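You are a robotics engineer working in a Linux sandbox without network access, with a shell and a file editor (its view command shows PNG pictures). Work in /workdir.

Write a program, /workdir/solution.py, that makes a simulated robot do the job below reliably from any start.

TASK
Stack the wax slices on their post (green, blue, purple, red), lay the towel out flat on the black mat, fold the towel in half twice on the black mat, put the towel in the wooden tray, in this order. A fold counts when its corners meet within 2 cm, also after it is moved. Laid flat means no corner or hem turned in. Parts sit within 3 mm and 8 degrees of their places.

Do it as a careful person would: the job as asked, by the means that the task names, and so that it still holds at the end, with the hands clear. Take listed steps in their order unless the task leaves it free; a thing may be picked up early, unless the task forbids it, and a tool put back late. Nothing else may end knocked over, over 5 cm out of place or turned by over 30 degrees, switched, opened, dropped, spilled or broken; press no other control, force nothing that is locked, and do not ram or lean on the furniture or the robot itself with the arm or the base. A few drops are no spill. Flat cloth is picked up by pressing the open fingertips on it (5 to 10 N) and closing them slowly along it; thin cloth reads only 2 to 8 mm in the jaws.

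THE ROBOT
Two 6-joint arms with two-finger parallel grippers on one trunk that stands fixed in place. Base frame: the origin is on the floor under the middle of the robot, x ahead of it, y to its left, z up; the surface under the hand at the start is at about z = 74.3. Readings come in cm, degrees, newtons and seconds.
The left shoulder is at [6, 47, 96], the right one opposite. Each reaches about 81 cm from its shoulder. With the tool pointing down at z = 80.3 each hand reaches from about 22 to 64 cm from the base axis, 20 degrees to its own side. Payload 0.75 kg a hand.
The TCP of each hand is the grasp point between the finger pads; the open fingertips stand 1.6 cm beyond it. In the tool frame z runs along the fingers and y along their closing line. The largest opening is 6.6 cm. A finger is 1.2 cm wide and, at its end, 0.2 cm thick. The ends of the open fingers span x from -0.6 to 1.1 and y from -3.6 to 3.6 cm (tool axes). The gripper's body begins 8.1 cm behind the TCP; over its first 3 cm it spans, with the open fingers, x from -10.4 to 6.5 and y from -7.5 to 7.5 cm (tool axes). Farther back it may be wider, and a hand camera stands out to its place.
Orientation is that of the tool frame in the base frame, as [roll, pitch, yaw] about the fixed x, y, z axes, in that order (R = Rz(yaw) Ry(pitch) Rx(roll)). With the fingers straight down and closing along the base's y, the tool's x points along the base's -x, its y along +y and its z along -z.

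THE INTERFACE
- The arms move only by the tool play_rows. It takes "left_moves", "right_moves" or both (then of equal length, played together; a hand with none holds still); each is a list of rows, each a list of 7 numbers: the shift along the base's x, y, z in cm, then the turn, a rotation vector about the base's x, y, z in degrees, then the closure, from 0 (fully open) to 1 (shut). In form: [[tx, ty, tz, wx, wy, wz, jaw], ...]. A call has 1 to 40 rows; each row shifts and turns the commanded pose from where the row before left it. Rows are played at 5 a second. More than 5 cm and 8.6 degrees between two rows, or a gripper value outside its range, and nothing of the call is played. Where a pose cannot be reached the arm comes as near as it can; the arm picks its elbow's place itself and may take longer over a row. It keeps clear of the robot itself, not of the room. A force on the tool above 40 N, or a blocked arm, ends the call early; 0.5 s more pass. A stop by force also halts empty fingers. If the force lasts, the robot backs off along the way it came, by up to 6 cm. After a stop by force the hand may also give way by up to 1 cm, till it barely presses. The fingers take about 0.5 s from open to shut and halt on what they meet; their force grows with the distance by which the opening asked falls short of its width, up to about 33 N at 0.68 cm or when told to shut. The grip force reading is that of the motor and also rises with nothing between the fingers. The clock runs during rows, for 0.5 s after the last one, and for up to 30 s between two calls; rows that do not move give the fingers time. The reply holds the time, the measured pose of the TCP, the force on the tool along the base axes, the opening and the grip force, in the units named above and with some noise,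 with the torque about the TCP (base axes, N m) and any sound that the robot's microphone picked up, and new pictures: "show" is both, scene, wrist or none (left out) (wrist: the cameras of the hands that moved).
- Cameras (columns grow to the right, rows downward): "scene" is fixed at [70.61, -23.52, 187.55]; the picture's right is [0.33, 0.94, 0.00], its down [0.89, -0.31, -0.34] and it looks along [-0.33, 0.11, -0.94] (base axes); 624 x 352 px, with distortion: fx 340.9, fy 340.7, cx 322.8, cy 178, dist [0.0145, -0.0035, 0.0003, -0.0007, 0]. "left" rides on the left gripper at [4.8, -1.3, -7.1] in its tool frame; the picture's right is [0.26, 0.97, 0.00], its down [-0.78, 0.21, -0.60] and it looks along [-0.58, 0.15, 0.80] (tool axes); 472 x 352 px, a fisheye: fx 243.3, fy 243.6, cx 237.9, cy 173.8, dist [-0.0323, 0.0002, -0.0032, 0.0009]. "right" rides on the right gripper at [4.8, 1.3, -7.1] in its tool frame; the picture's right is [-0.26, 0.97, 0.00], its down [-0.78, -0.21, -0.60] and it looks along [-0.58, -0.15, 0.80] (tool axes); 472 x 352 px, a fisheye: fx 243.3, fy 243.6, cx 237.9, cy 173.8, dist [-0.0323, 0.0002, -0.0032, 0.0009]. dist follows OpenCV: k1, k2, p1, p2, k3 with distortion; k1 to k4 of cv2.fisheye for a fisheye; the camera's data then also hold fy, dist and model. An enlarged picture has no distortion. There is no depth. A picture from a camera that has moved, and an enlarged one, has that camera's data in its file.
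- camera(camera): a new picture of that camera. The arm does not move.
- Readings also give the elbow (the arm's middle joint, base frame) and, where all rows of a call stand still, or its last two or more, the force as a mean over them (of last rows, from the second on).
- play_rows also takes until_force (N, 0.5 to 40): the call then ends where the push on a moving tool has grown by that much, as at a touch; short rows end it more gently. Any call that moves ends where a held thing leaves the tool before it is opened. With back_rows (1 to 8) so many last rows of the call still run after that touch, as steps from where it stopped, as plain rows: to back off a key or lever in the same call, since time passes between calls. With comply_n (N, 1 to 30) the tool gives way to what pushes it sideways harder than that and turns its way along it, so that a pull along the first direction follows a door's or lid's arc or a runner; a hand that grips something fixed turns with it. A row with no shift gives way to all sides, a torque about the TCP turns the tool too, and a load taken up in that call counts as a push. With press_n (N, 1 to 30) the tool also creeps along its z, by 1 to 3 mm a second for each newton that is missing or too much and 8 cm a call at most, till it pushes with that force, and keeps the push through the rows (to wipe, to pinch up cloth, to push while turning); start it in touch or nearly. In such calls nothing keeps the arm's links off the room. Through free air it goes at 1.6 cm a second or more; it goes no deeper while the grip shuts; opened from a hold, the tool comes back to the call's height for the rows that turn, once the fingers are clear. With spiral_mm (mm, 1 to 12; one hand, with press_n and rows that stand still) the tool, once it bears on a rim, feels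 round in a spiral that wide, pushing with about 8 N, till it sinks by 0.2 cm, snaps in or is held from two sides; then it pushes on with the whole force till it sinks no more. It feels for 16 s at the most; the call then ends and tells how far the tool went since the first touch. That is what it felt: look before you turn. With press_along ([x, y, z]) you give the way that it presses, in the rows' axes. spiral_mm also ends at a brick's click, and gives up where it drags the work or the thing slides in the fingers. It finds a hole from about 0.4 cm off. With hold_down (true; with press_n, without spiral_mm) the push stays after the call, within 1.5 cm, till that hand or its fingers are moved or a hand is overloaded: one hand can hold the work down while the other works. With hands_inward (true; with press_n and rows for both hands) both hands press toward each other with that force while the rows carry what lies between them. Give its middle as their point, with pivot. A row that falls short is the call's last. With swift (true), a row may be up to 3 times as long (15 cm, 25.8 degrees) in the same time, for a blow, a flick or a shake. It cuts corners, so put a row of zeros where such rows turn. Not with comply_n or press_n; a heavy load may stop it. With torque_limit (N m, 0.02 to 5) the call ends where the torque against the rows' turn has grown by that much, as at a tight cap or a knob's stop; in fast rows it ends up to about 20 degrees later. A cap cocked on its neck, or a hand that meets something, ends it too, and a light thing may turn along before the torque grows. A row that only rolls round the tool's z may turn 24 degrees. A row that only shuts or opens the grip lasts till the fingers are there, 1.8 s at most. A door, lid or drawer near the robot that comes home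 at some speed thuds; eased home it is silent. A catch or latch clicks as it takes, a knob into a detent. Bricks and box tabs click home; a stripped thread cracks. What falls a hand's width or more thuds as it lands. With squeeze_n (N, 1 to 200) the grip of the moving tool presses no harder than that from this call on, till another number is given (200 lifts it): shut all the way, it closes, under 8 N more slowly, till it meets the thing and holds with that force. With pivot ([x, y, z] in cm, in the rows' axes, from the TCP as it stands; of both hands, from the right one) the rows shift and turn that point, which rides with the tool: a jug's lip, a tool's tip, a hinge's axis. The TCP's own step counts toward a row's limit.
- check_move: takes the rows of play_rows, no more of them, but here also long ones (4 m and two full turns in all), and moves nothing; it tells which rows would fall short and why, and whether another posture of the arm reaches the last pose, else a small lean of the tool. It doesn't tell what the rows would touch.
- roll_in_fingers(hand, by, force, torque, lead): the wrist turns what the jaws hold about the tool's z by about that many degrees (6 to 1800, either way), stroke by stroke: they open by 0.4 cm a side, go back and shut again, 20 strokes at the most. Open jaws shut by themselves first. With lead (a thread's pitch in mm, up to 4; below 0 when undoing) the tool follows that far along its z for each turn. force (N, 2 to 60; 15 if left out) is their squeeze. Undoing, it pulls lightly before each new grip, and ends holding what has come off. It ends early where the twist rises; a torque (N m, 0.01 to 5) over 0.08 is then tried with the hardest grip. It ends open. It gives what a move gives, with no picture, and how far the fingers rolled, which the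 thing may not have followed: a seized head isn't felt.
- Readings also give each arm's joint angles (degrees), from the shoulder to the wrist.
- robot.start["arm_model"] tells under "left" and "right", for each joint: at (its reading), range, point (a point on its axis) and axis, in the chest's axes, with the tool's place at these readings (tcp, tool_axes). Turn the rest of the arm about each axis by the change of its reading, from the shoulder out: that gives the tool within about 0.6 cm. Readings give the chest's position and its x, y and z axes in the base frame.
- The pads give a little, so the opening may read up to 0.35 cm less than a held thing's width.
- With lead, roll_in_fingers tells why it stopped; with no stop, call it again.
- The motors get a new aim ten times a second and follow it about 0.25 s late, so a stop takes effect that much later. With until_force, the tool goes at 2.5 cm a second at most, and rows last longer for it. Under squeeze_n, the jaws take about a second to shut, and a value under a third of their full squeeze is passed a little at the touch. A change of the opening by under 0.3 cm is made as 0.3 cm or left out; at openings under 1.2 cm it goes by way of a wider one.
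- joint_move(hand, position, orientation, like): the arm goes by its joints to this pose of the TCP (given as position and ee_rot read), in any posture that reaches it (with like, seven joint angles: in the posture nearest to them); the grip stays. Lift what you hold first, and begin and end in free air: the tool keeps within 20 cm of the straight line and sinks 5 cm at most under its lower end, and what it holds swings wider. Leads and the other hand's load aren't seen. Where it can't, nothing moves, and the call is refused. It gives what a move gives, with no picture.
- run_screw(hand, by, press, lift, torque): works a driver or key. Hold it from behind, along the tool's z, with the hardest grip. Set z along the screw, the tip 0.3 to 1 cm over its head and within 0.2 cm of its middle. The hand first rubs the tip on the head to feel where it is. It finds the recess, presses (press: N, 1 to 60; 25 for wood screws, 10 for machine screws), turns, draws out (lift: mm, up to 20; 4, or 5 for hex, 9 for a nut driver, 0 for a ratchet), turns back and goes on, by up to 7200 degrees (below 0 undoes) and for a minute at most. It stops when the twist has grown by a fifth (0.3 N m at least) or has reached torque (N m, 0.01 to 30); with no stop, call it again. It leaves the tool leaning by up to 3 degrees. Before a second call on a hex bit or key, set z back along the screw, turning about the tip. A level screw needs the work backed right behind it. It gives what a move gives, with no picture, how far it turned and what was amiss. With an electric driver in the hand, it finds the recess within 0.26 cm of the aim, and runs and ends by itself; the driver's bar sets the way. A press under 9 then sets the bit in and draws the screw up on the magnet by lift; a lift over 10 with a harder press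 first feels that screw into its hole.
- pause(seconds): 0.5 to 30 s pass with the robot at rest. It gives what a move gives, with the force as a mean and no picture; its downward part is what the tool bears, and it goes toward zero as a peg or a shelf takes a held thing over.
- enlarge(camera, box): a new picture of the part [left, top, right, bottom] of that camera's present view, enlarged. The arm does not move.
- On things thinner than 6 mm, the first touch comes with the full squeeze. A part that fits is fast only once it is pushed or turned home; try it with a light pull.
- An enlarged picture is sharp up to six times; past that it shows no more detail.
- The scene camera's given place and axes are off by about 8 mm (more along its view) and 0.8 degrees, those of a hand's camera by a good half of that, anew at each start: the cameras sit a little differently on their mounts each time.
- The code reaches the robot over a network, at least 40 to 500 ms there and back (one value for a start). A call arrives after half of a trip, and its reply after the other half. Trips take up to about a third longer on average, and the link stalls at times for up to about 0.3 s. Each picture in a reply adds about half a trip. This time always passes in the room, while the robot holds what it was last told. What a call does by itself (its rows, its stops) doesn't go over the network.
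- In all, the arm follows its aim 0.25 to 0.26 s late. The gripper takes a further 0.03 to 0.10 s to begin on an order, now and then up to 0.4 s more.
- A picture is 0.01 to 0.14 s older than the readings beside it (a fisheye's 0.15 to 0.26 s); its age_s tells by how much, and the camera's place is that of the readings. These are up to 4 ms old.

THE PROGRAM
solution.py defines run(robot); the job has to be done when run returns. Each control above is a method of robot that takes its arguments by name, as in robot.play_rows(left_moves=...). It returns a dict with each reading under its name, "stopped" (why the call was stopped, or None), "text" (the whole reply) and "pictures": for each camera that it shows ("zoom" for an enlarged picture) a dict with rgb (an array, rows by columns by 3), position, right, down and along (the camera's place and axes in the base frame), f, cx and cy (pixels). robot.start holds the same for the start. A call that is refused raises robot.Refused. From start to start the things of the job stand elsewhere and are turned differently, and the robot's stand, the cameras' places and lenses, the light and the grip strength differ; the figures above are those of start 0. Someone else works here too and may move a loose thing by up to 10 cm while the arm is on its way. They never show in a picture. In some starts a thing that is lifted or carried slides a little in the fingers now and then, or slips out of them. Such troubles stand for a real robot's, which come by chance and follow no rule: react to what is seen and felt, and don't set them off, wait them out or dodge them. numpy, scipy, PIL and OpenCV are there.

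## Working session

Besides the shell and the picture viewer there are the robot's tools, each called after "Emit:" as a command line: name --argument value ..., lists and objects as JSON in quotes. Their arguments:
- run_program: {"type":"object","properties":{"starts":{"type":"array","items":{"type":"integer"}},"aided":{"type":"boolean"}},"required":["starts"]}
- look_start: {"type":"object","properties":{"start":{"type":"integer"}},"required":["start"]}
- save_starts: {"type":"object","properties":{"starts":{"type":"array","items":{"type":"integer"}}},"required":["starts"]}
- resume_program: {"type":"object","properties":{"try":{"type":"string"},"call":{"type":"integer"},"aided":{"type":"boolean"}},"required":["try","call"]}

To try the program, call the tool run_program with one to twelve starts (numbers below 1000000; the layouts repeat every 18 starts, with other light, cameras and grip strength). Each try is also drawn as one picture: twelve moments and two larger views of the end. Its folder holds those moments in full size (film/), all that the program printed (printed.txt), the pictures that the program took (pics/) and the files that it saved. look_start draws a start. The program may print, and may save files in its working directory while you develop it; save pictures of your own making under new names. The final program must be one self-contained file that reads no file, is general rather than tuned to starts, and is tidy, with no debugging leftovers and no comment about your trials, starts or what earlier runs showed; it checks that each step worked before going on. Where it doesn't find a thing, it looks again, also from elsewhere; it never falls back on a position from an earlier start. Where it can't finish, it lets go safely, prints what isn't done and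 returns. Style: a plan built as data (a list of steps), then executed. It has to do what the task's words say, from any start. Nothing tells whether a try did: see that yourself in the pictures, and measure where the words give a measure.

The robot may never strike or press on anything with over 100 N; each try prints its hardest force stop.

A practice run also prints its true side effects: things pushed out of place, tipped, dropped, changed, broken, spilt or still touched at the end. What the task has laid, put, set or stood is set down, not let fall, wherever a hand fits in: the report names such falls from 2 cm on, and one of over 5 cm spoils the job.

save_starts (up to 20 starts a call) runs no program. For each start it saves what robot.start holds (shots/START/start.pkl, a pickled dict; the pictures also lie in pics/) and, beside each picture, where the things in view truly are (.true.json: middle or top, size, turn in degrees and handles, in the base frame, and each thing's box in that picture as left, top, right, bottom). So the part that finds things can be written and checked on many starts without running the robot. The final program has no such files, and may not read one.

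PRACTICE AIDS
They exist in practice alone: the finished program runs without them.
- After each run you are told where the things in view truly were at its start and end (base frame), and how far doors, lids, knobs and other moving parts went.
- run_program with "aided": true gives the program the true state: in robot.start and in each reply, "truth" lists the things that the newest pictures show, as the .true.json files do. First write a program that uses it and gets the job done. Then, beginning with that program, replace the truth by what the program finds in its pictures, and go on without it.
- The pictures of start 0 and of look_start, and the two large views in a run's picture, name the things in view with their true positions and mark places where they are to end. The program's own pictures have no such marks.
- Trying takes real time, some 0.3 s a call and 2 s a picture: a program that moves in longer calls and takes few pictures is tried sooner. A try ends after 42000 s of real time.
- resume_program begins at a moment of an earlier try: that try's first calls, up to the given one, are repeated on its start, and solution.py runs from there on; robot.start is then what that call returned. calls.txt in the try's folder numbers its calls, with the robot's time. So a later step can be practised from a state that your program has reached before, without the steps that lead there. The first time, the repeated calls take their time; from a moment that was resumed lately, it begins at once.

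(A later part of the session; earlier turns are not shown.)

View /workdir/dev/m.png

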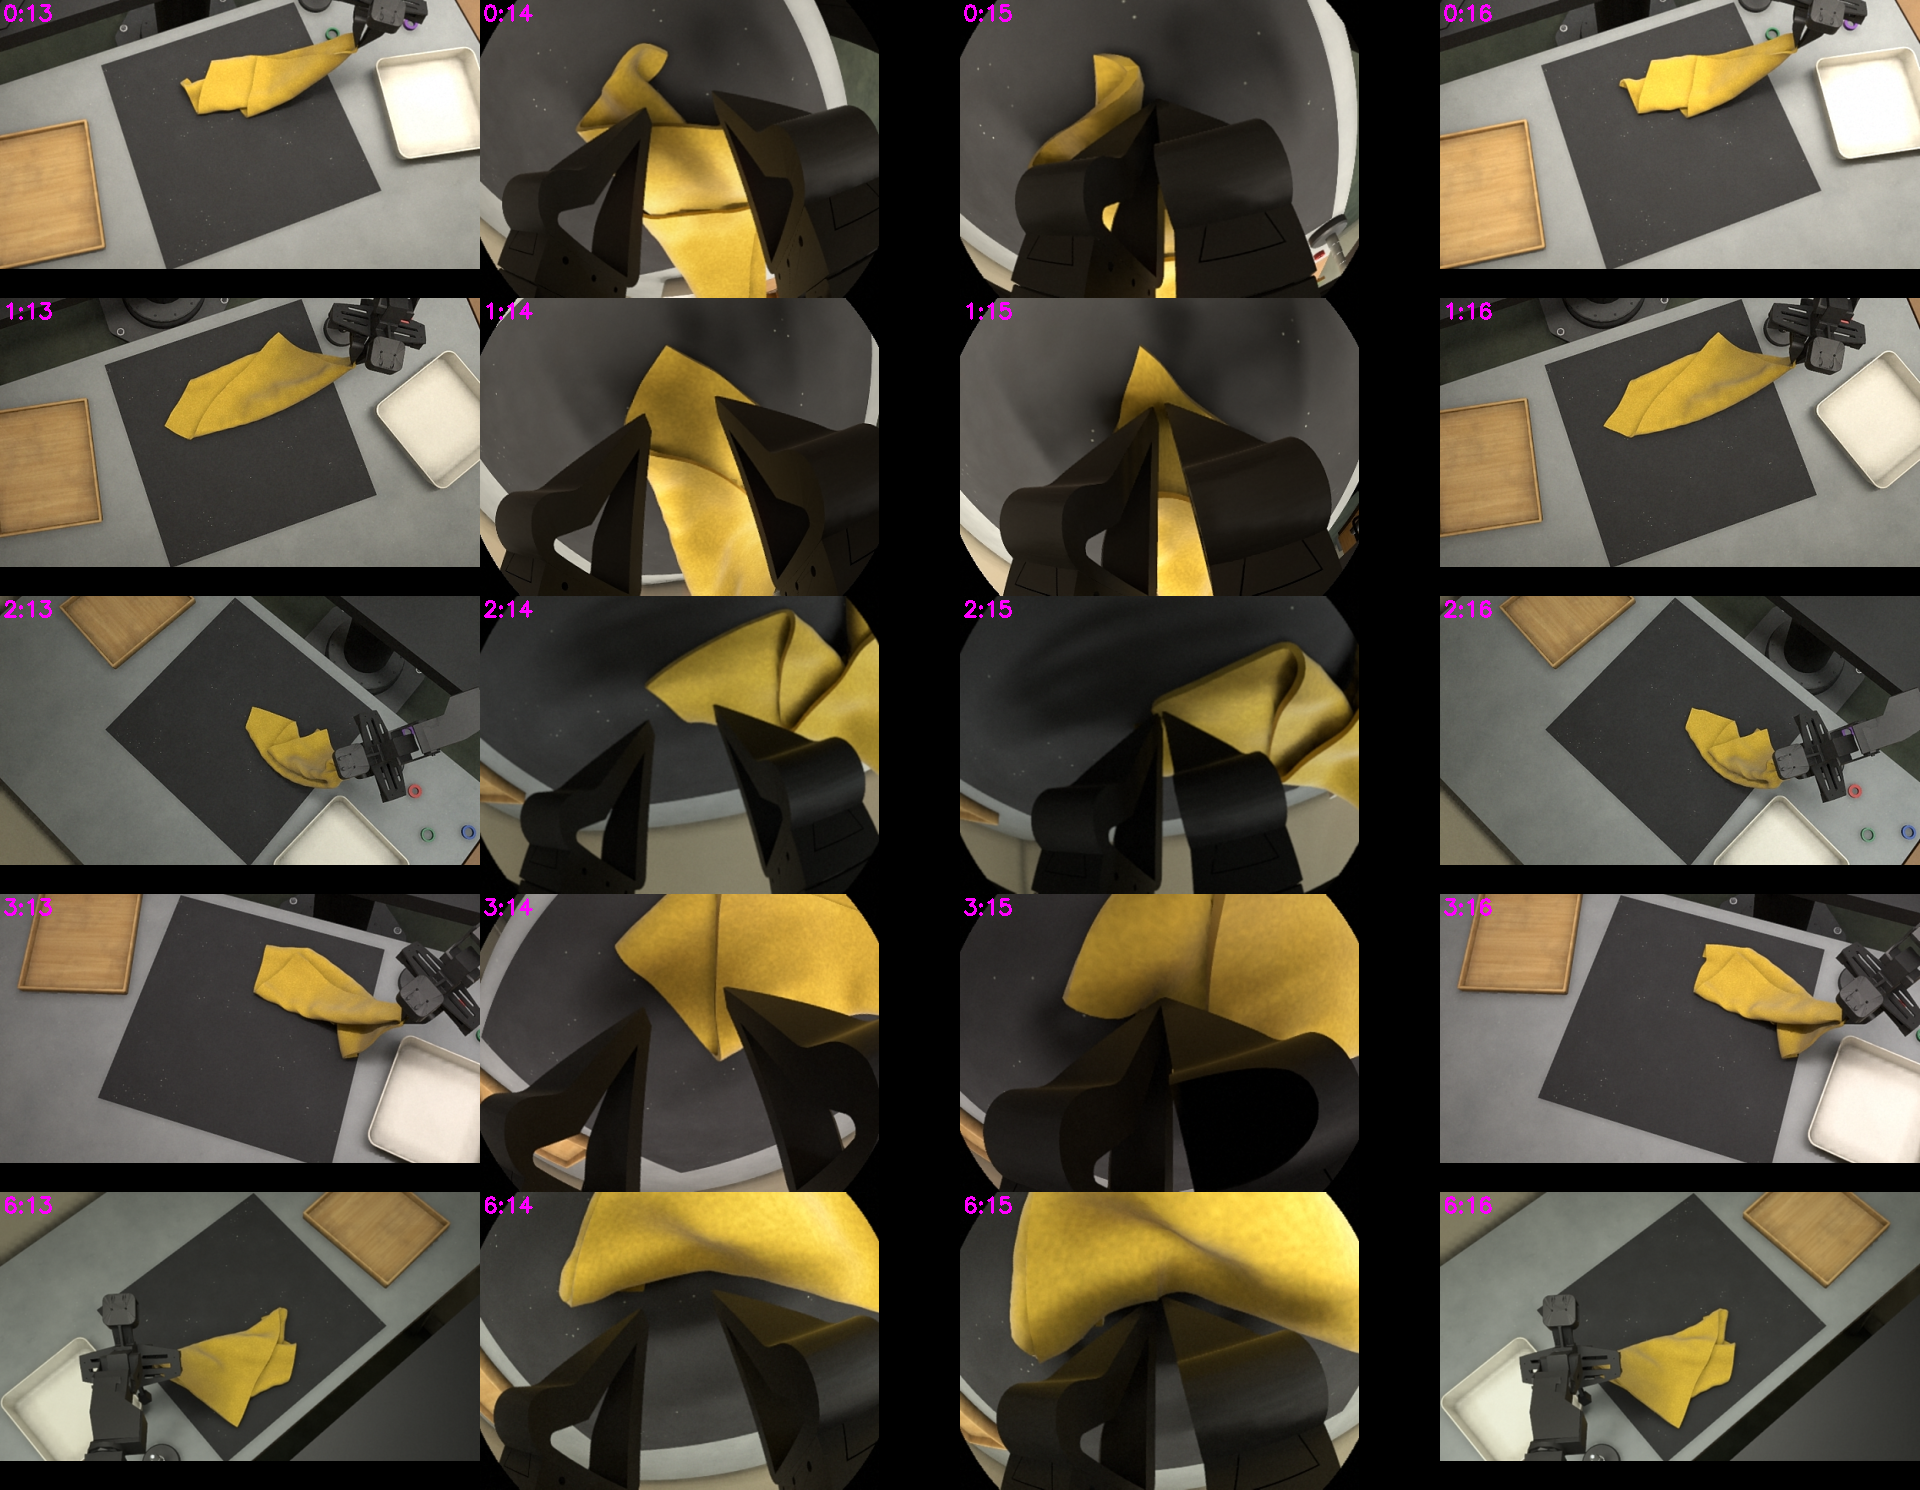

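```bash
cd /workdir && ls -la . src dev runs | head -150 && wc -l src/* dev/*.py
```

```text
.:
total 64
drwxr-xr-x  9 agent agent  4096 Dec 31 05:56 .
drwxr-xr-x 22 root  root   4096 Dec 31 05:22 ..
drwxr-xr-x  2 agent agent  4096 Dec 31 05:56 __pycache__
drwxr-xr-x  2 agent agent  4096 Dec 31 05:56 dev
drwxr-xr-x  2 agent agent  4096 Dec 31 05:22 pics
drwxr-xr-x 35 agent agent  4096 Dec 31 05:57 runs
drwxr-xr-x 20 agent agent  4096 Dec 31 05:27 shots
-rw-r--r--  1 agent agent 27799 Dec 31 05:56 solution.py
drwxr-xr-x  2 agent agent  4096 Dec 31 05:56 src
drwxr-xr-x  3 agent agent  4096 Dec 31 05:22 start0

dev:
total 7256
drwxr-xr-x 2 agent agent    4096 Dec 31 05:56 .
drwxr-xr-x 9 agent agent    4096 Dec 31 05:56 ..
-rwxr-xr-x 1 agent agent     121 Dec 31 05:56 build.sh
-rw-r--r-- 1 agent agent     846 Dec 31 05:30 camerr.py
-rw-r--r-- 1 agent agent    2138 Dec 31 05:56 dbg.py
-rw-r--r-- 1 agent agent    1861 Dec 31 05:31 e1.py
-rw-r--r-- 1 agent agent    1500 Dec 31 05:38 e2.py
-rw-r--r-- 1 agent agent    1933 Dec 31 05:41 e3.py
-rw-r--r-- 1 agent agent    1123 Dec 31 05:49 e4.py
-rw-r--r-- 1 agent agent    2939 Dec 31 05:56 e5.py
-rw-r--r-- 1 agent agent    1371 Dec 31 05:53 fitmodel.py
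-rw-r--r-- 1 agent agent     584 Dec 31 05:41 keys.py
-rw-r--r-- 1 agent agent     955 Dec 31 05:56 lib.py
-rw-r--r-- 1 agent agent 3194484 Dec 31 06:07 m.png
-rw-r--r-- 1 agent agent 2711155 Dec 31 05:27 m0.png
-rw-r--r-- 1 agent agent 1399146 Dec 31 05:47 m1.png
-rw-r--r-- 1 agent agent     326 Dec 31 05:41 mkkeys.py
-rw-r--r-- 1 agent agent     787 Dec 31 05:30 mont.py
-rw-r--r-- 1 agent agent   44344 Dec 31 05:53 pnp.pkl
-rw-r--r-- 1 agent agent    2289 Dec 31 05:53 pnp.py
-rw-r--r-- 1 agent agent     952 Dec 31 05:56 show.py
-rw-r--r-- 1 agent agent     416 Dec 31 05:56 t_mat.py
-rw-r--r-- 1 agent agent    1044 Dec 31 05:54 tips.py

runs:
total 140
drwxr-xr-x 35 agent agent 4096 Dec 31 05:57 .
drwxr-xr-x  9 agent agent 4096 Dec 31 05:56 ..
drwxr-xr-x  4 agent agent 4096 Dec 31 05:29 002_start0
drwxr-xr-x  4 agent agent 4096 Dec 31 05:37 003_start0
drwxr-xr-x  4 agent agent 4096 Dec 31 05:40 004_start0
drwxr-xr-x  4 agent agent 4096 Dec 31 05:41 004_start3
drwxr-xr-x  4 agent agent 4096 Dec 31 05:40 004_start8
drwxr-xr-x  4 agent agent 4096 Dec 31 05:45 005_start0
drwxr-xr-x  4 agent agent 4096 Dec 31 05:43 005_start1
drwxr-xr-x  4 agent agent 4096 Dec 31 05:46 005_start10
drwxr-xr-x  4 agent agent 4096 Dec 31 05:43 005_start11
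drwxr-xr-x  4 agent agent 4096 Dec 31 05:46 005_start2
drwxr-xr-x  4 agent agent 4096 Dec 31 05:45 005_start3
drwxr-xr-x  4 agent agent 4096 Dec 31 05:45 005_start4
drwxr-xr-x  4 agent agent 4096 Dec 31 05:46 005_start5
drwxr-xr-x  4 agent agent 4096 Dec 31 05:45 005_start6
drwxr-xr-x  4 agent agent 4096 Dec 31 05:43 005_start7
drwxr-xr-x  4 agent agent 4096 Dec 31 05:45 005_start8
drwxr-xr-x  4 agent agent 4096 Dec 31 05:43 005_start9
drwxr-xr-x  4 agent agent 4096 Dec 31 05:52 006_start0
drwxr-xr-x  4 agent agent 4096 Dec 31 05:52 006_start12
drwxr-xr-x  4 agent agent 4096 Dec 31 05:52 006_start13
drwxr-xr-x  4 agent agent 4096 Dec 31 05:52 006_start8
drwxr-xr-x  4 agent agent 4096 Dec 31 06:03 007_start0
drwxr-xr-x  4 agent agent 4096 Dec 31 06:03 007_start1
drwxr-xr-x  4 agent agent 4096 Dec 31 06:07 007_start11
drwxr-xr-x  4 agent agent 4096 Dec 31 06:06 007_start16
drwxr-xr-x  4 agent agent 4096 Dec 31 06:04 007_start2
drwxr-xr-x  4 agent agent 4096 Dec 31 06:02 007_start3
drwxr-xr-x  4 agent agent 4096 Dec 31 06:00 007_start4
drwxr-xr-x  4 agent agent 4096 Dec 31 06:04 007_start5
drwxr-xr-x  4 agent agent 4096 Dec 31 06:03 007_start6
drwxr-xr-x  4 agent agent 4096 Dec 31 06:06 007_start7
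drwxr-xr-x  4 agent agent 4096 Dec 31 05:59 007_start8
drwxr-xr-x  4 agent agent 4096 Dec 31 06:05 007_start9

src:
total 36
drwxr-xr-x 2 agent agent 4096 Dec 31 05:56 .
drwxr-xr-x 9 agent agent 4096 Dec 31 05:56 ..
-rw-r--r-- 1 agent agent 5524 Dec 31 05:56 a_geom.py
-rw-r--r-- 1 agent agent 9108 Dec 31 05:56 b_arms.py
-rw-r--r-- 1 agent agent 7500 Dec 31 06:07 c_calib.py
  143 src/a_geom.py
  193 src/b_arms.py
  153 src/c_calib.py
   18 dev/camerr.py
   37 dev/dbg.py
   23 dev/e1.py
   23 dev/e2.py
   29 dev/e3.py
   14 dev/e4.py
   47 dev/e5.py
   25 dev/fitmodel.py
    4 dev/keys.py
   19 dev/lib.py
    9 dev/mkkeys.py
   14 dev/mont.py
   41 dev/pnp.py
   19 dev/show.py
    7 dev/t_mat.py
   19 dev/tips.py
  837 total
```

```bash
cd /workdir && cat src/a_geom.py src/b_arms.py
```

```text
import copy
import math

import cv2
import numpy as np
from scipy import ndimage
from scipy.optimize import least_squares
from scipy.spatial.transform import Rotation

UP = np.array([0.0, 0.0, 1.0])


# ---------------------------------------------------------------- geometry

def unit(v):
    v = np.asarray(v, float)
    return v / max(np.linalg.norm(v), 1e-9)


def length(v):
    return float(np.linalg.norm(v))


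def at_height(p, z):
    return np.array([p[0], p[1], z], float)


def heading(degrees):
    return np.array([math.cos(math.radians(degrees)), math.sin(math.radians(degrees))])


def bearing(v):
    return math.degrees(math.atan2(v[1], v[0]))


def wrap(degrees, period=360.0):
    return (degrees + period / 2) % period - period / 2


def turn(vector):
    """Rotation matrix of a rotation vector in degrees."""
    return Rotation.from_rotvec(np.asarray(vector, float), degrees=True).as_matrix()


def turn_vector(matrix):
    return Rotation.from_matrix(matrix).as_rotvec(degrees=True)


class View:
    """A picture with its camera; axes holds right, down and along as columns."""

    def __init__(self, picture):
        self.rgb = np.asarray(picture["rgb"], np.uint8)
        self.position = np.array(picture["position"], float)
        axes = np.column_stack([picture["right"], picture["down"], picture["along"]])
        self.axes = Rotation.from_matrix(axes).as_matrix()
        self.focal = np.array([picture["f"], picture.get("fy", picture["f"])], float)
        self.centre = np.array([picture["cx"], picture["cy"]], float)
        self.model = picture.get("model")
        self.dist = np.array(picture.get("dist", []), float)

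    def project(self, points):
        """Pixels of base-frame points."""
        p = (np.asarray(points, float) - self.position) @ self.axes
        if self.model == "fisheye":
            r = np.maximum(np.hypot(p[..., 0], p[..., 1]), 1e-9)
            t = np.arctan2(r, p[..., 2])
            bent = t * (1 + sum(k * t ** (2 * i + 2) for i, k in enumerate(self.dist)))
            xy = p[..., :2] * (bent / r)[..., None]
        else:
            xy = p[..., :2] / np.maximum(p[..., 2:], 1e-3)
            if self.dist.size:
                k1, k2, p1, p2, k3 = self.dist
                x, y = np.moveaxis(np.clip(xy, -1.6, 1.6), -1, 0)
                s = x * x + y * y
                gain = 1 + s * (k1 + s * (k2 + s * k3))
                xy = np.stack([x * gain + 2 * p1 * x * y + p2 * (s + 2 * x * x),
                               y * gain + p1 * (s + 2 * y * y) + 2 * p2 * x * y], -1)
        return xy * self.focal + self.centre

    def rays(self, pixels):
        """Unit directions in the base frame through pixels."""
        pixels = np.asarray(pixels, float)
        xy = ((pixels - self.centre) / self.focal).reshape(-1, 2)
        if self.model == "fisheye":
            bent = np.maximum(np.hypot(*xy.T), 1e-9)
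            t = bent.copy()
            for _ in range(8):
                t = bent / (1 + sum(k * t ** (2 * i + 2) for i, k in enumerate(self.dist)))
            d = np.column_stack([xy * (np.sin(t) / bent)[:, None], np.cos(t)])
        else:
            if self.dist.size:
                xy = cv2.undistortPoints(xy[:, None], np.eye(3), self.dist)[:, 0]
            d = np.column_stack([xy, np.ones(len(xy))])
            d /= np.linalg.norm(d, axis=1, keepdims=True)
        return (d @ self.axes.T).reshape(pixels.shape[:-1] + (3,))

    def on_level(self, pixels, z):
        """Where the rays through pixels meet the level plane at height z."""
        d = self.rays(pixels)
        return self.position + d * ((z - self.position[2]) / np.minimum(d[..., 2:], -1e-3))

    def moved(self, change):
        """The same picture with its camera shifted (cm) and turned (degrees) by change[:3], change[3:]."""
        view = copy.copy(self)
        view.position, view.axes = self.position + change[:3], turn(change[3:]) @ self.axes
        return view


def sample(image, pixels):
    """Image values at a two-dimensional array of pixels; zero outside the image."""
    return cv2.remap(image, np.asarray(pixels, np.float32), None, cv2.INTER_LINEAR)


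class TopView:
    """A picture redrawn on a level plane: rows run along the base's x, columns along its y."""

    def __init__(self, view, low, high, z, cell):
        self.low, self.z, self.cell = np.array(low[:2], float), z, cell
        x, y = np.meshgrid(np.arange(low[0], high[0], cell), np.arange(low[1], high[1], cell), indexing="ij")
        self.xy = np.stack([x, y], -1)
        self.pixels = view.project(np.stack([x, y, np.full_like(x, z)], -1))
        self.rgb = sample(view.rgb, self.pixels)
        self.seen = sample(np.ones(view.rgb.shape[:2], np.float32), self.pixels) > 0.99


class Rectangle:
    """A level rectangle; size[0] is measured along the bearing `yaw`."""

    def __init__(self, middle, size, yaw):
        self.middle, self.size, self.yaw = np.array(middle[:2], float), np.array(size, float), yaw
        self.axes = np.array([heading(yaw), heading(yaw + 90)])
        self.corners = self.point(np.array([[-1, -1], [1, -1], [1, 1], [-1, 1]]) * self.size / 2)

    def point(self, local):
        return self.middle + np.asarray(local, float) @ self.axes

    def local(self, points):
        return (np.asarray(points, float)[..., :2] - self.middle) @ self.axes.T

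    def outside(self, points):
        """How far points lie outside the rectangle; below zero inside."""
        return (np.abs(self.local(points)) - self.size / 2).max(-1)


# ---------------------------------------------------------------- arms

FULL_OPENING = 6.6
FINGERTIPS = np.array([0.3, 0.0, 1.6])      # the middle between the fingertips, in the tool frame
MAX_ROWS = 40


def tool_axes(facing, lean=0.0):
    """Fingers down, closing square to the bearing `facing`, their tips swung toward it by `lean`."""
    return turn(UP * facing) @ turn([0, -lean, 0]) @ np.diag([-1.0, 1.0, -1.0])


class Pose:
    """Place of the middle between the fingertips, axes of the tool and opening of the jaws."""

    def __init__(self, place, axes, opening):
        self.place, self.axes, self.opening = np.array(place, float), axes, opening

    @property
    def tcp(self):
        return self.place - self.axes @ FINGERTIPS

    @property
    def facing(self):
        return bearing(self.axes[:, 1]) - 90

    def but(self, place=None, axes=None, opening=None, shift=(0, 0, 0)):
        return Pose((self.place if place is None else np.array(place, float)) + shift,
                    self.axes if axes is None else axes,
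                    self.opening if opening is None else opening)

    def moved(self, change):
        return self.but(shift=change[:3], axes=turn(change[3:]) @ self.axes)

    def change_from(self, other):
        return np.r_[self.place - other.place, turn_vector(self.axes @ other.axes.T)]


class Arm:
    """One arm: its build, the errors of its readings, and what it was last told."""

    def __init__(self, name, start):
        self.name, self.side = name, 1 if name == "left" else -1
        model = start["arm_model"][name]
        points = np.array(model["point"], float)
        self.shoulder = points[1] + start["chest position"]
        self.upper, self.fore = length(points[3] - points[1]), length(points[5] - points[3])
        self.tool = length(model["tcp"] - points[5])
        self.joint_errors, self.camera_error = np.zeros(6), np.zeros(3)
        self.update(start)
        camera = View(start["pictures"][name])
        self.camera_place = (camera.position - self.reading.place) @ self.reading.axes
        self.camera_axes = self.reading.axes.T @ camera.axes
        self.command = self.reading.but(opening=FULL_OPENING)

    def update(self, reply):
        axes = Rotation.from_euler("xyz", reply[self.name + "_ee_rot"], degrees=True).as_matrix()
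        self.reading = Pose(reply[self.name + "_position"] + axes @ FINGERTIPS, axes,
                            reply[self.name + "_opening"])
        self.force = np.array(reply[self.name + "_wrist_force"], float)

    @property
    def pose(self):
        """Where the fingertips are."""
        return self.to_true(self.reading)

    @property
    def aim(self):
        """Where the fingertips were told to be."""
        return self.to_true(self.command)

    def to_true(self, pose):
        return pose.moved(self.jacobian(pose) @ self.joint_errors)

    def to_reading(self, pose):
        guess = pose.moved(-self.jacobian(pose) @ self.joint_errors)
        return pose.moved(-self.jacobian(guess) @ self.joint_errors)

    def outward(self, place):
        """Bearing from the shoulder to a place."""
        return bearing(np.asarray(place[:2]) - self.shoulder[:2])

    def wrist(self, pose):
        return pose.tcp - self.tool * pose.axes[:, 2]

    def spare_reach(self, pose):
        """How much farther from the shoulder the wrist could go at its height."""
        reach = self.wrist(pose) - self.shoulder
        lowest = math.radians(10)
        if reach[2] > (self.upper + self.fore) * math.sin(lowest):
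            limit = math.sqrt(max((self.upper + self.fore) ** 2 - reach[2] ** 2, 0))
        else:
            drop = self.upper * math.sin(lowest) - reach[2]
            limit = self.upper * math.cos(lowest) + math.sqrt(max(self.fore ** 2 - drop ** 2, 0))
        return limit - length(reach[:2])

    def reaching(self, place, opening, facing=None, lean=0.0, most=90.0, spare=2.5):
        """The pose at a place with the least lean, from `lean` up, that the arm reaches with ease."""
        facing = self.outward(place) if facing is None else facing
        poses = [Pose(place, tool_axes(facing, a), opening) for a in np.arange(lean, max(most, lean) + 1, 2.0)]
        return next((pose for pose in poses if self.spare_reach(pose) >= spare),
                    max(poses, key=self.spare_reach))

    def jacobian(self, pose):
        """Shift (cm) and turn (degrees) of the fingertips for one degree of each joint."""
        wrist = self.wrist(pose)
        reach = wrist - self.shoulder
        out, span = unit(at_height(reach, 0)), length(reach)
        spread = (self.upper ** 2 + span ** 2 - self.fore ** 2) / (2 * self.upper * span)
        rise = math.asin(reach[2] / span) + math.acos(np.clip(spread, -1, 1))
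        elbow = self.shoulder + self.upper * (math.cos(rise) * out + math.sin(rise) * UP)
        across, forearm, along = np.cross(UP, out), unit(wrist - elbow), pose.axes[:, 2]
        axes = np.array([UP, across, across, forearm, unit(np.cross(forearm, along) + 0.05 * across), along])
        points = np.array([self.shoulder, self.shoulder, elbow, wrist, wrist, wrist])
        return np.vstack([np.radians(np.cross(axes, pose.place - points)).T, axes.T])

    def reading_at(self, view):
        """The reading of the fingertips that belongs to an uncorrected picture of the hand's camera."""
        axes = view.axes @ self.camera_axes.T
        return Pose(view.position - axes @ self.camera_place, axes, self.reading.opening)

    def camera_at(self, view, pose):
        """A picture with its camera put where it is when the fingertips have the given pose."""
        view = copy.copy(view)
        view.position = pose.place + pose.axes @ (self.camera_place + self.camera_error)
        view.axes = pose.axes @ self.camera_axes
        return view


class Rig:
    """The robot: plays waypoints as rows and takes pictures with corrected cameras."""

    def __init__(self, robot):
        self.robot = robot
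        self.arms = self.left, self.right = Arm("left", robot.start), Arm("right", robot.start)
        self.lenses = {name: View(picture) for name, picture in robot.start["pictures"].items()}
        self.scene_error = np.zeros(6)

    def follow(self, paths, step=4.0, spin=7.5, grip=7.0, **options):
        """Moves arms through equally long lists of poses; returns why it stopped early, or None."""
        tracks = {arm: [arm.aim] for arm in paths}
        for goals in zip(*paths.values()):
            legs = [(track, track[-1], goal, goal.change_from(track[-1]))
                    for track, goal in zip(tracks.values(), goals)]
            count = math.ceil(max(max(length(d[:3]) / step, length(d[3:]) / spin,
                                      abs(b.opening - a.opening) / grip, 1) for _, a, b, d in legs) - 0.01)
            for track, a, b, d in legs:
                track += [a.moved(s * d).but(opening=a.opening + s * (b.opening - a.opening))
                          for s in np.arange(1, count + 1) / count]
        for first in range(1, len(track), MAX_ROWS):
            stopped = self.play({arm: [arm.to_reading(pose) for pose in track[first:first + MAX_ROWS]]
                                 for arm, track in tracks.items()}, **options)
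            if stopped:
                return stopped
        return None

    def go(self, arm, *poses, **options):
        return self.follow({arm: poses}, **options)

    def play(self, commands, **options):
        rows = {}
        for arm, poses in commands.items():
            rows[arm.name + "_moves"] = [
                [*map(float, b.tcp - a.tcp), *map(float, b.change_from(a)[3:]),
                 float(np.clip(1 - b.opening / FULL_OPENING, 0, 1))]
                for a, b in zip([arm.command, *poses], poses)]
        reply = self.robot.play_rows(**rows, **options)
        self.reply = reply
        stopped = reply["stopped"] or ("out of reach" if "out of reach" in reply["text"] else None)
        for arm in self.arms:
            arm.update(reply)
        for arm, poses in commands.items():
            arm.command = arm.reading.but(opening=poses[-1].opening) if stopped else poses[-1]
        return stopped

    def look(self, arm=None, at=None):
        """A picture of an arm's camera or the scene camera, enlarged round the points `at` if given."""
        name = arm.name if arm else "scene"
        if at is None:
            view = View(self.robot.camera(camera=name)["pictures"][name])
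        else:
            lens = self.lenses[name]
            lens = arm.camera_at(lens, arm.pose) if arm else lens.moved(self.scene_error)
            pixels, size = lens.project(np.reshape(at, (-1, 3))), np.array(lens.rgb.shape[1::-1])
            low = np.clip(pixels.min(0), 0, size - 40)
            box = [*map(int, low), *map(int, np.clip(pixels.max(0), low + 40, size))]
            view = View(self.robot.enlarge(camera=name, box=box)["pictures"]["zoom"])
        if arm is None:
            return view.moved(self.scene_error)
        arm.reading = arm.reading_at(view)
        return arm.camera_at(view, arm.pose)
```

```bash
cd /workdir && cat src/c_calib.py dev/dbg.py dev/e5.py dev/lib.py dev/show.py dev/build.sh
```

```text
# ---------------------------------------------------------------- the mat and the calibration on it

MAT_TOP = 74.3
TABLE_TOP = 74.0
MAT_SIZE = (44.0, 45.0)
FINGER_APEXES = np.array([[0.5, -3.35, 0.0], [0.5, 3.35, 0.0]])     # from FINGERTIPS, jaws open


class Failure(Exception):
    """A step cannot be finished."""


def brightness(rgb):
    return rgb.astype(np.float32).mean(-1)


def find_mat(view):
    """The dark rectangle of the mat's size that has bright table along all its edges, or None."""
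    cell, band = 0.5, 1.5
    top = TopView(view, (0, -70), (110, 70), MAT_TOP, cell)
    shade = np.log(brightness(top.rgb) + 10)
    grid = np.stack(np.meshgrid(*[np.arange(-70, 71) * cell] * 2, indexing="ij"), -1)
    best, mat = 0.25, None
    for yaw in range(-42, 45, 3):
        shape = Rectangle((0, 0), MAT_SIZE, yaw)
        away, local = shape.outside(grid), shape.local(grid) / MAT_SIZE
        contrasts = []
        for normal in ([1, 0], [-1, 0], [0, 1], [0, -1]):
            edge = (local @ normal >= np.abs(local).max(-1)) & (np.abs(away) < band)
            outer, inner = edge & (away > 0), edge & (away <= 0)
            kernel = np.float32(outer / outer.sum() - inner / inner.sum())
            contrasts.append(np.minimum(cv2.filter2D(shade, -1, kernel), 0.8))
        score = (np.mean(contrasts, 0) + np.sort(contrasts, 0)[1]) / 2
        if score.max() > best:
            best, mat = score.max(), Rectangle(top.xy.reshape(-1, 2)[score.argmax()], MAT_SIZE, yaw)
    return mat


def align_with_mat(view, mat, reaches, doubt):
    """The change of a camera's pose that lays the mat's edges onto its picture, or None."""
    grey = brightness(view.rgb)
    spots = np.linspace(0.03, 0.97, 60)[:, None]
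    ends = list(zip(mat.corners, np.roll(mat.corners, -1, 0)))
    points = np.array([at_height(p, MAT_TOP) for a, b in ends for p in a + spots * (b - a)])
    along = np.repeat([at_height(unit(b - a), 0) for a, b in ends], len(spots), 0)
    inside = [[at_height(mat.point((x, y)), MAT_TOP) for x in range(-15, 16, 2)] for y in range(-15, 16, 2)]
    black = max(np.percentile(sample(grey, view.project(inside)), 75), 5)
    change = np.zeros(6)
    for reach in reaches:
        now = view.moved(change)
        pixels = now.project(points)
        normal = (now.project(points + 0.1 * along) - pixels)[:, ::-1] * [-1, 1]
        normal /= np.maximum(np.linalg.norm(normal, axis=1, keepdims=True), 1e-9)
        steps = np.arange(-reach, reach + 0.1, 0.25)

        def shade(offset):
            return sample(grey, pixels[:, None] + (steps + offset)[:, None] * normal[:, None]) / black

        is_edge = (np.abs(shade(-2.5) - 1) < 0.35) & (np.abs(shade(-6) - 1) < 0.35) & (shade(2.5) > 1.45)
        rise = (shade(0.75) - shade(-0.75)) * is_edge
        good = rise.max(1) > 0.15
        found = (pixels + steps[rise.argmax(1), None] * normal)[good]

        def misfit(x):
            return np.r_[((view.moved(x).project(points[good]) - found) * normal[good]).sum(1),
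                         0.4 * x / np.repeat(doubt, 3)]

        change = least_squares(misfit, change, loss="cauchy", f_scale=max(reach / 10, 0.4)).x
    fitting = np.flatnonzero(good)[np.abs(misfit(change)[:-6]) < 0.7]
    return change if np.sort(np.bincount(fitting // len(spots), minlength=4))[1] >= 12 else None


def camera_error_from_fingers(view, pose):
    """How far a hand's camera sits off its given place, from the open fingertips seen against the mat."""
    apexes = pose.place + FINGER_APEXES @ pose.axes.T
    grey = cv2.GaussianBlur(brightness(view.rgb), (0, 0), 0.8)
    window = np.stack(np.meshgrid(np.arange(-40, 40, 0.25), np.arange(-45, 55, 0.25)), -1)
    found = []
    for pixel in view.project(apexes):
        patch = sample(grey, pixel + window)
        blobs, _ = ndimage.label(patch < 0.72 * np.median(patch[:160]))
        from_below = np.bincount(blobs[-20:].ravel(), minlength=2)[1:]
        finger = (pixel + window)[blobs == from_below.argmax() + 1]
        if from_below.max() == 0:
            return None
        found.append(finger[finger[:, 1] <= finger[:, 1].min() + 0.5].mean(0) - [0, 1])
    fit = least_squares(lambda x: (view.project(apexes - pose.axes @ x) - found).ravel(), np.zeros(3))
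    return fit.x if np.abs(fit.fun).max() < 1.5 and length(fit.x) < 2.2 else None


def fit_joint_errors(mat, sightings):
    """Sets the arms' joint errors from (arm, reading, pose seen) triples; returns the mat as they see it."""
    arms = list(dict.fromkeys(arm for arm, _, _ in sightings))

    def misfit(x):
        shift, spin, errors = at_height(x, 0), x[2] * UP, x[3:].reshape(-1, 6)
        rows = [x[:3] / [1.5, 1.5, 0.7], (errors / [1.0, 0.7, 1.0, 3.0, 2.0, 2.5]).ravel()]
        for arm, reading, seen in sightings:
            lever = seen.place - at_height(mat.middle, 0)
            error = seen.change_from(reading) + np.r_[shift + np.cross(np.radians(spin), lever), spin]
            rows.append((arm.jacobian(reading) @ errors[arms.index(arm)] - error) / np.repeat([0.3, 0.6], 3))
        return np.concatenate(rows)

    x = least_squares(misfit, np.zeros(3 + 6 * len(arms)), loss="soft_l1", f_scale=2.0).x
    for arm, errors in zip(arms, x[3:].reshape(-1, 6)):
        arm.joint_errors = errors
    return Rectangle(mat.middle + x[:2], MAT_SIZE, mat.yaw + x[2])


def rest_pose(arm):
    """Beside the table's near edge, out of the scene camera's way."""
    return arm.reaching(arm.shoulder + [23, 14 if arm.side > 0 else 5, 4], FULL_OPENING)


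def calibrate(rig):
    """Finds the mat, and on it the errors of the cameras and the joints."""
    rig.follow({arm: [rest_pose(arm)] for arm in rig.arms})
    scene = rig.look()
    mat = find_mat(scene)
    if mat is None:
        raise Failure("the black mat is not to be seen")
    sightings = []
    for arm in rig.arms:
        out = heading(arm.outward(mat.middle))
        shots = []
        for back, height, lean, swing in ((12, 25, 0, 0), (9, 20, 20, 15), (17, 15, 0, -10), (19, 24, 0, 10)):
            place = at_height(mat.middle - back * out, MAT_TOP + height)
            paths = {other: [rest_pose(other)] for other in rig.arms}
            paths[arm] = [arm.reaching(place, FULL_OPENING, bearing(out) + swing, lean)]
            rig.follow({a: [p[0].but(shift=2 * UP), p[0], p[0], p[0]] for a, p in paths.items()})
            shots.append((rig.look(arm), arm.reading))
        errors = [e for e in (camera_error_from_fingers(*shot) for shot in shots) if e is not None]
        print("camera errors", np.array(errors))
        if errors:
            arm.camera_error = np.median(errors, 0)
        for view, reading in shots:
            view = arm.camera_at(view, reading)
            change = align_with_mat(view, mat, (40, 25, 12, 5, 3), (1.5, 6.0))
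            if change is not None:
                view = view.moved(change)
                seen = arm.reading_at(view)
                sightings.append((arm, reading, seen.but(shift=-seen.axes @ arm.camera_error)))
    mat0 = mat
    mat = fit_joint_errors(mat, sightings)
    for arm, reading, seen in sightings:
        print(arm.name, seen.change_from(reading), seen.but(place=at_height(mat.point(mat0.local(seen.place)), seen.place[2])).change_from(arm.to_true(reading)))
    change = align_with_mat(scene, mat, (12, 5, 3), (0.7, 0.5))
    print("mat", mat0.middle, mat.middle, mat.yaw, change, [a.joint_errors for a in rig.arms])
    if change is not None:
        rig.scene_error = change
    return mat


import time, builtins, pickle
np.set_printoptions(precision=2, suppress=True, linewidth=200)
_log=open('log.txt','w'); _t0=time.time(); _rec=open('rec.pkl','wb'); _n=[0]; TRUTH={}
def print(*a,**k):
    builtins.print(*a,**k,file=_log,flush=True)
class Spy:
    def __init__(s,robot): s._r=robot; s.start=robot.start; s.Refused=robot.Refused; s.calls=0; s.note(robot.start)
    def note(s,r):
        rings=[o for o in r.get('truth') or [] if 'slice' in o['name']]
        if rings: TRUTH['rings']=rings
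        for o in r.get('truth') or []: TRUTH[o['name']]=o
    def __getattr__(s,name):
        def call(**k):
            r=getattr(s._r,name)(**k); s.calls+=1; s.note(r); return r
        return call
_play=Rig.play
def play(self,commands,**o):
    before={a.name:(a.command.__dict__,a.reading.__dict__) for a in commands}
    s=_play(self,commands,**o); r=self.reply
    extra=[l for l in r['text'].split('\n') if not l.startswith(('left_','right_','chest','time_s','left joints','right joints'))]
    for a,p in commands.items():
        print(f"  #{self.robot.calls} t={r['time_s']} rt={time.time()-_t0:.0f} {a.name[0]} n={len(p)} at {a.pose.place} f={a.pose.facing:.0f} l={math.degrees(math.acos(-a.pose.axes[2,2])):.0f} err {a.reading.change_from(p[-1])} F {a.force} op {a.reading.opening} gf {r[a.name+'_gripper_force']}",o or '',extra or '')
        pickle.dump(dict(kind='move',arm=a.name,before=before[a.name],cmds=[q.__dict__ for q in p],read=a.reading.__dict__,opts=o,stopped=s,force=a.force,q=r[a.name+'_joint angles']),_rec)
    return s
Rig.play=play
_look=Rig.look
def look(self,arm=None,at=None):
    v=_look(self,arm,at); _n[0]+=1
    d=dict(v.__dict__); d['rgb']=cv2.imencode('.png',v.rgb[...,::-1])[1]
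    t=TRUTH.get('towel',{})
    print(f"  #{self.robot.calls} view {_n[0]}",arm.name if arm else 'scene',t.get('own_corners',''),t.get('lies_open',''),t.get('top_z',''))
    import inspect
    pickle.dump(dict(kind='view',n=_n[0],arm=arm and arm.name,view=d,pose=arm and arm.pose.__dict__,truth=copy.deepcopy(TRUTH),by=[f.function for f in inspect.stack(0)[1:4]]),_rec); _rec.flush()
    return v
Rig.look=look
def mat_view(rig,mat):
    return rig.look(at=[at_height(c,MAT_TOP) for c in mat.corners])
def own(): return np.array(TRUTH['towel']['own_corners'])
def pinch(rig,arm,spot,facing,op,z=MAT_TOP,high=7,look=True):
    p=arm.reaching(at_height(spot,z+0.2),op,facing,most=38)
    rig.go(arm,p.but(shift=high*UP),p.but(shift=4*UP))
    if look: rig.look(arm)
    b=at_height(arm.aim.place-arm.pose.place,0)
    rig.go(arm,p.but(shift=b*.7),step=1.5)
    rig.go(arm,arm.aim.but(opening=0,shift=arm.aim.axes[:,0]*0.0),grip=.6,press_n=7)
    if look: rig.look(arm)
    arm.command=arm.command.but(place=at_height(arm.command.place,arm.reading.place[2]-.7))
    s=rig.go(arm,arm.aim.but(shift=5*UP),step=1.5)
    return not s and arm.reading.opening>.05
def run(robot):
    robot=Spy(robot); rig=Rig(robot); L,R=rig.arms; n=which(rig.lenses['scene'])
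    mat=calibrate(rig); print('true mat',TRUTH['black mat']['top'])
    rig.go(R,rest_pose(R))
    for k in range(3):
        rig.look(at=[at_height(np.array(TRUTH['towel']['centre'])+[a,b,0],77) for a in (-14,14) for b in (-14,14)])
        c=own();mid=np.array(TRUTH['towel']['centre']);d=unit(at_height(mid-c[0],0))
        if pinch(rig,L,c[0]+(2.8 if n%2 else 2.3)*d,bearing(d),3.4 if n%2 else 3.0,high=12): break
    else: return
    near=mat.middle[0]-22; y0=mat.middle[1]/2
    A=L.reaching([near+9,-15+(near-26.5)*.4,120],0,lean=40)
    if rig.go(L,L.reaching(at_height(mid,98),0,lean=20),L.reaching(at_height(mid,125),0,lean=60),L.reaching([50,10,124],0,lean=60),A,A,A,
           L.reaching([near+20-(near-26.5)*.5,17+(near-26.5)*.4,96],0,lean=30),step=3.5): return
    mat_view(rig,mat); c=own(); d=unit(at_height(L.pose.place-c[2],0))
    f=bearing(d) if n%4<2 else bearing(d)-90
    if not pinch(rig,R,c[2]+(3 if n%4<2 else 2.2)*d,f,3.4,high=9): 
        rig.go(R,rest_pose(R));mat_view(rig,mat);return
    w=18 if n%3 else 16.5
    def both(x,z,w,lean): return {a:[a.reaching([x,y0+a.side*w,z],0,-a.side*70,lean)] for a in rig.arms}
    def chain(*W): return {a:sum((w[a] for w in W),[]) for a in rig.arms}
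    if rig.follow(chain(both(near+8,100,w-2,30),both(near+2,101,w,30))): return
    mat_view(rig,mat)
    rig.follow(chain(both(near+14,88,w,30),both(min(near+29,60),77.5,w,30)),step=3)
    rig.go(L,L.aim.but(opening=4,shift=.5*UP),L.aim.but(opening=4,shift=12*UP),rest_pose(L))
    mat_view(rig,mat); c=own(); mid=np.array(TRUTH['towel']['centre']); d=unit(at_height(mid-c[1],0))
    if not pinch(rig,L,c[1]+3*d,bearing(d),3.4,high=12): 
        rig.go(L,rest_pose(L));mat_view(rig,mat);return
    y0=np.clip(0,mat.middle[1]-3,mat.middle[1]+3); w=15
    if rig.follow(chain(both(near+20,100,w-1,30),both(near+2,104,w,30))): return
    mat_view(rig,mat)
    rig.follow(chain(both(near+14,89,w,30),both(min(near+30,62),77,w,30)),step=3)
    rig.follow({a:[a.aim.but(opening=4,shift=.5*UP),a.aim.but(opening=4,shift=12*UP),rest_pose(a)] for a in rig.arms})
    mat_view(rig,mat)
import glob,pickle,sys,os
for _f in sorted(glob.glob('/workdir/src/*.py')): exec(compile(open(_f).read(),_f,'exec'))
from mont import mont
np.set_printoptions(precision=2,suppress=True,linewidth=170)
def records(run,kind):
    out=[]
    with open(run+'/rec.pkl','rb') as f:
        while True:
            try: r=pickle.load(f)
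            except Exception: break
            if r['kind']!=kind: continue
            if kind=='view':
                v=View.__new__(View); v.__dict__=r['view']; v.rgb=np.ascontiguousarray(cv2.imdecode(v.rgb,1)[...,::-1]); r['view']=v
                if r['pose']: r['pose']=Pose(**r['pose'])
            out.append(r)
    return out
def runs(n): return sorted(glob.glob(f'/workdir/runs/{int(n):03d}_*'),key=lambda s:int(''.join(c for c in s.split('start')[-1].split('_')[0] if c.isdigit()) or 0))
def tag(img,text):
    img=np.ascontiguousarray(img[...,::-1]); cv2.putText(img,text,(3,20),0,.7,(255,0,255),2); return img
from lib import *
# show.py batch starts(all|a,b) views(a,b|a-b|fn:name[:index]) cols width
R=runs(sys.argv[1])
if sys.argv[2]!='all': R=[r for r in R if r.split('start')[-1] in sys.argv[2].split(',')]
F=[]
for r in R:
    V=records(r,'view');S=[]
    for t in sys.argv[3].split(','):
        if t.startswith('fn:'):
            p=t.split(':');W=[v for v in V if p[1] in v['by'] or p[1]==(v['arm'] or 'scene')]
            S+=W if len(p)<3 else W[int(p[2]):][:1]
        elif '-' in t[1:]: a,b=map(int,t.split('-'));S+=[v for v in V if a<=v['n']<=b]
        elif int(t)<0: S+=V[int(t):][:1]
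        else: S+=[v for v in V if v['n']==int(t)]
    w=int(sys.argv[5])
    for v in S:
        im=v['view'].rgb;s=min(w/im.shape[1],(w*float(sys.argv[6]) if len(sys.argv)>6 else 1e9)/im.shape[0])
        F.append(tag(cv2.resize(im,None,fx=s,fy=s,interpolation=cv2.INTER_AREA),f"{r.split('start')[-1]}:{v['n']}"))
mont(F,'/workdir/dev/m.png',int(sys.argv[4]))
#!/bin/bash
cd /workdir; cat src/*.py dev/dbg.py dev/keys.py "$@" > solution.py; python3 -m py_compile solution.py; date
```

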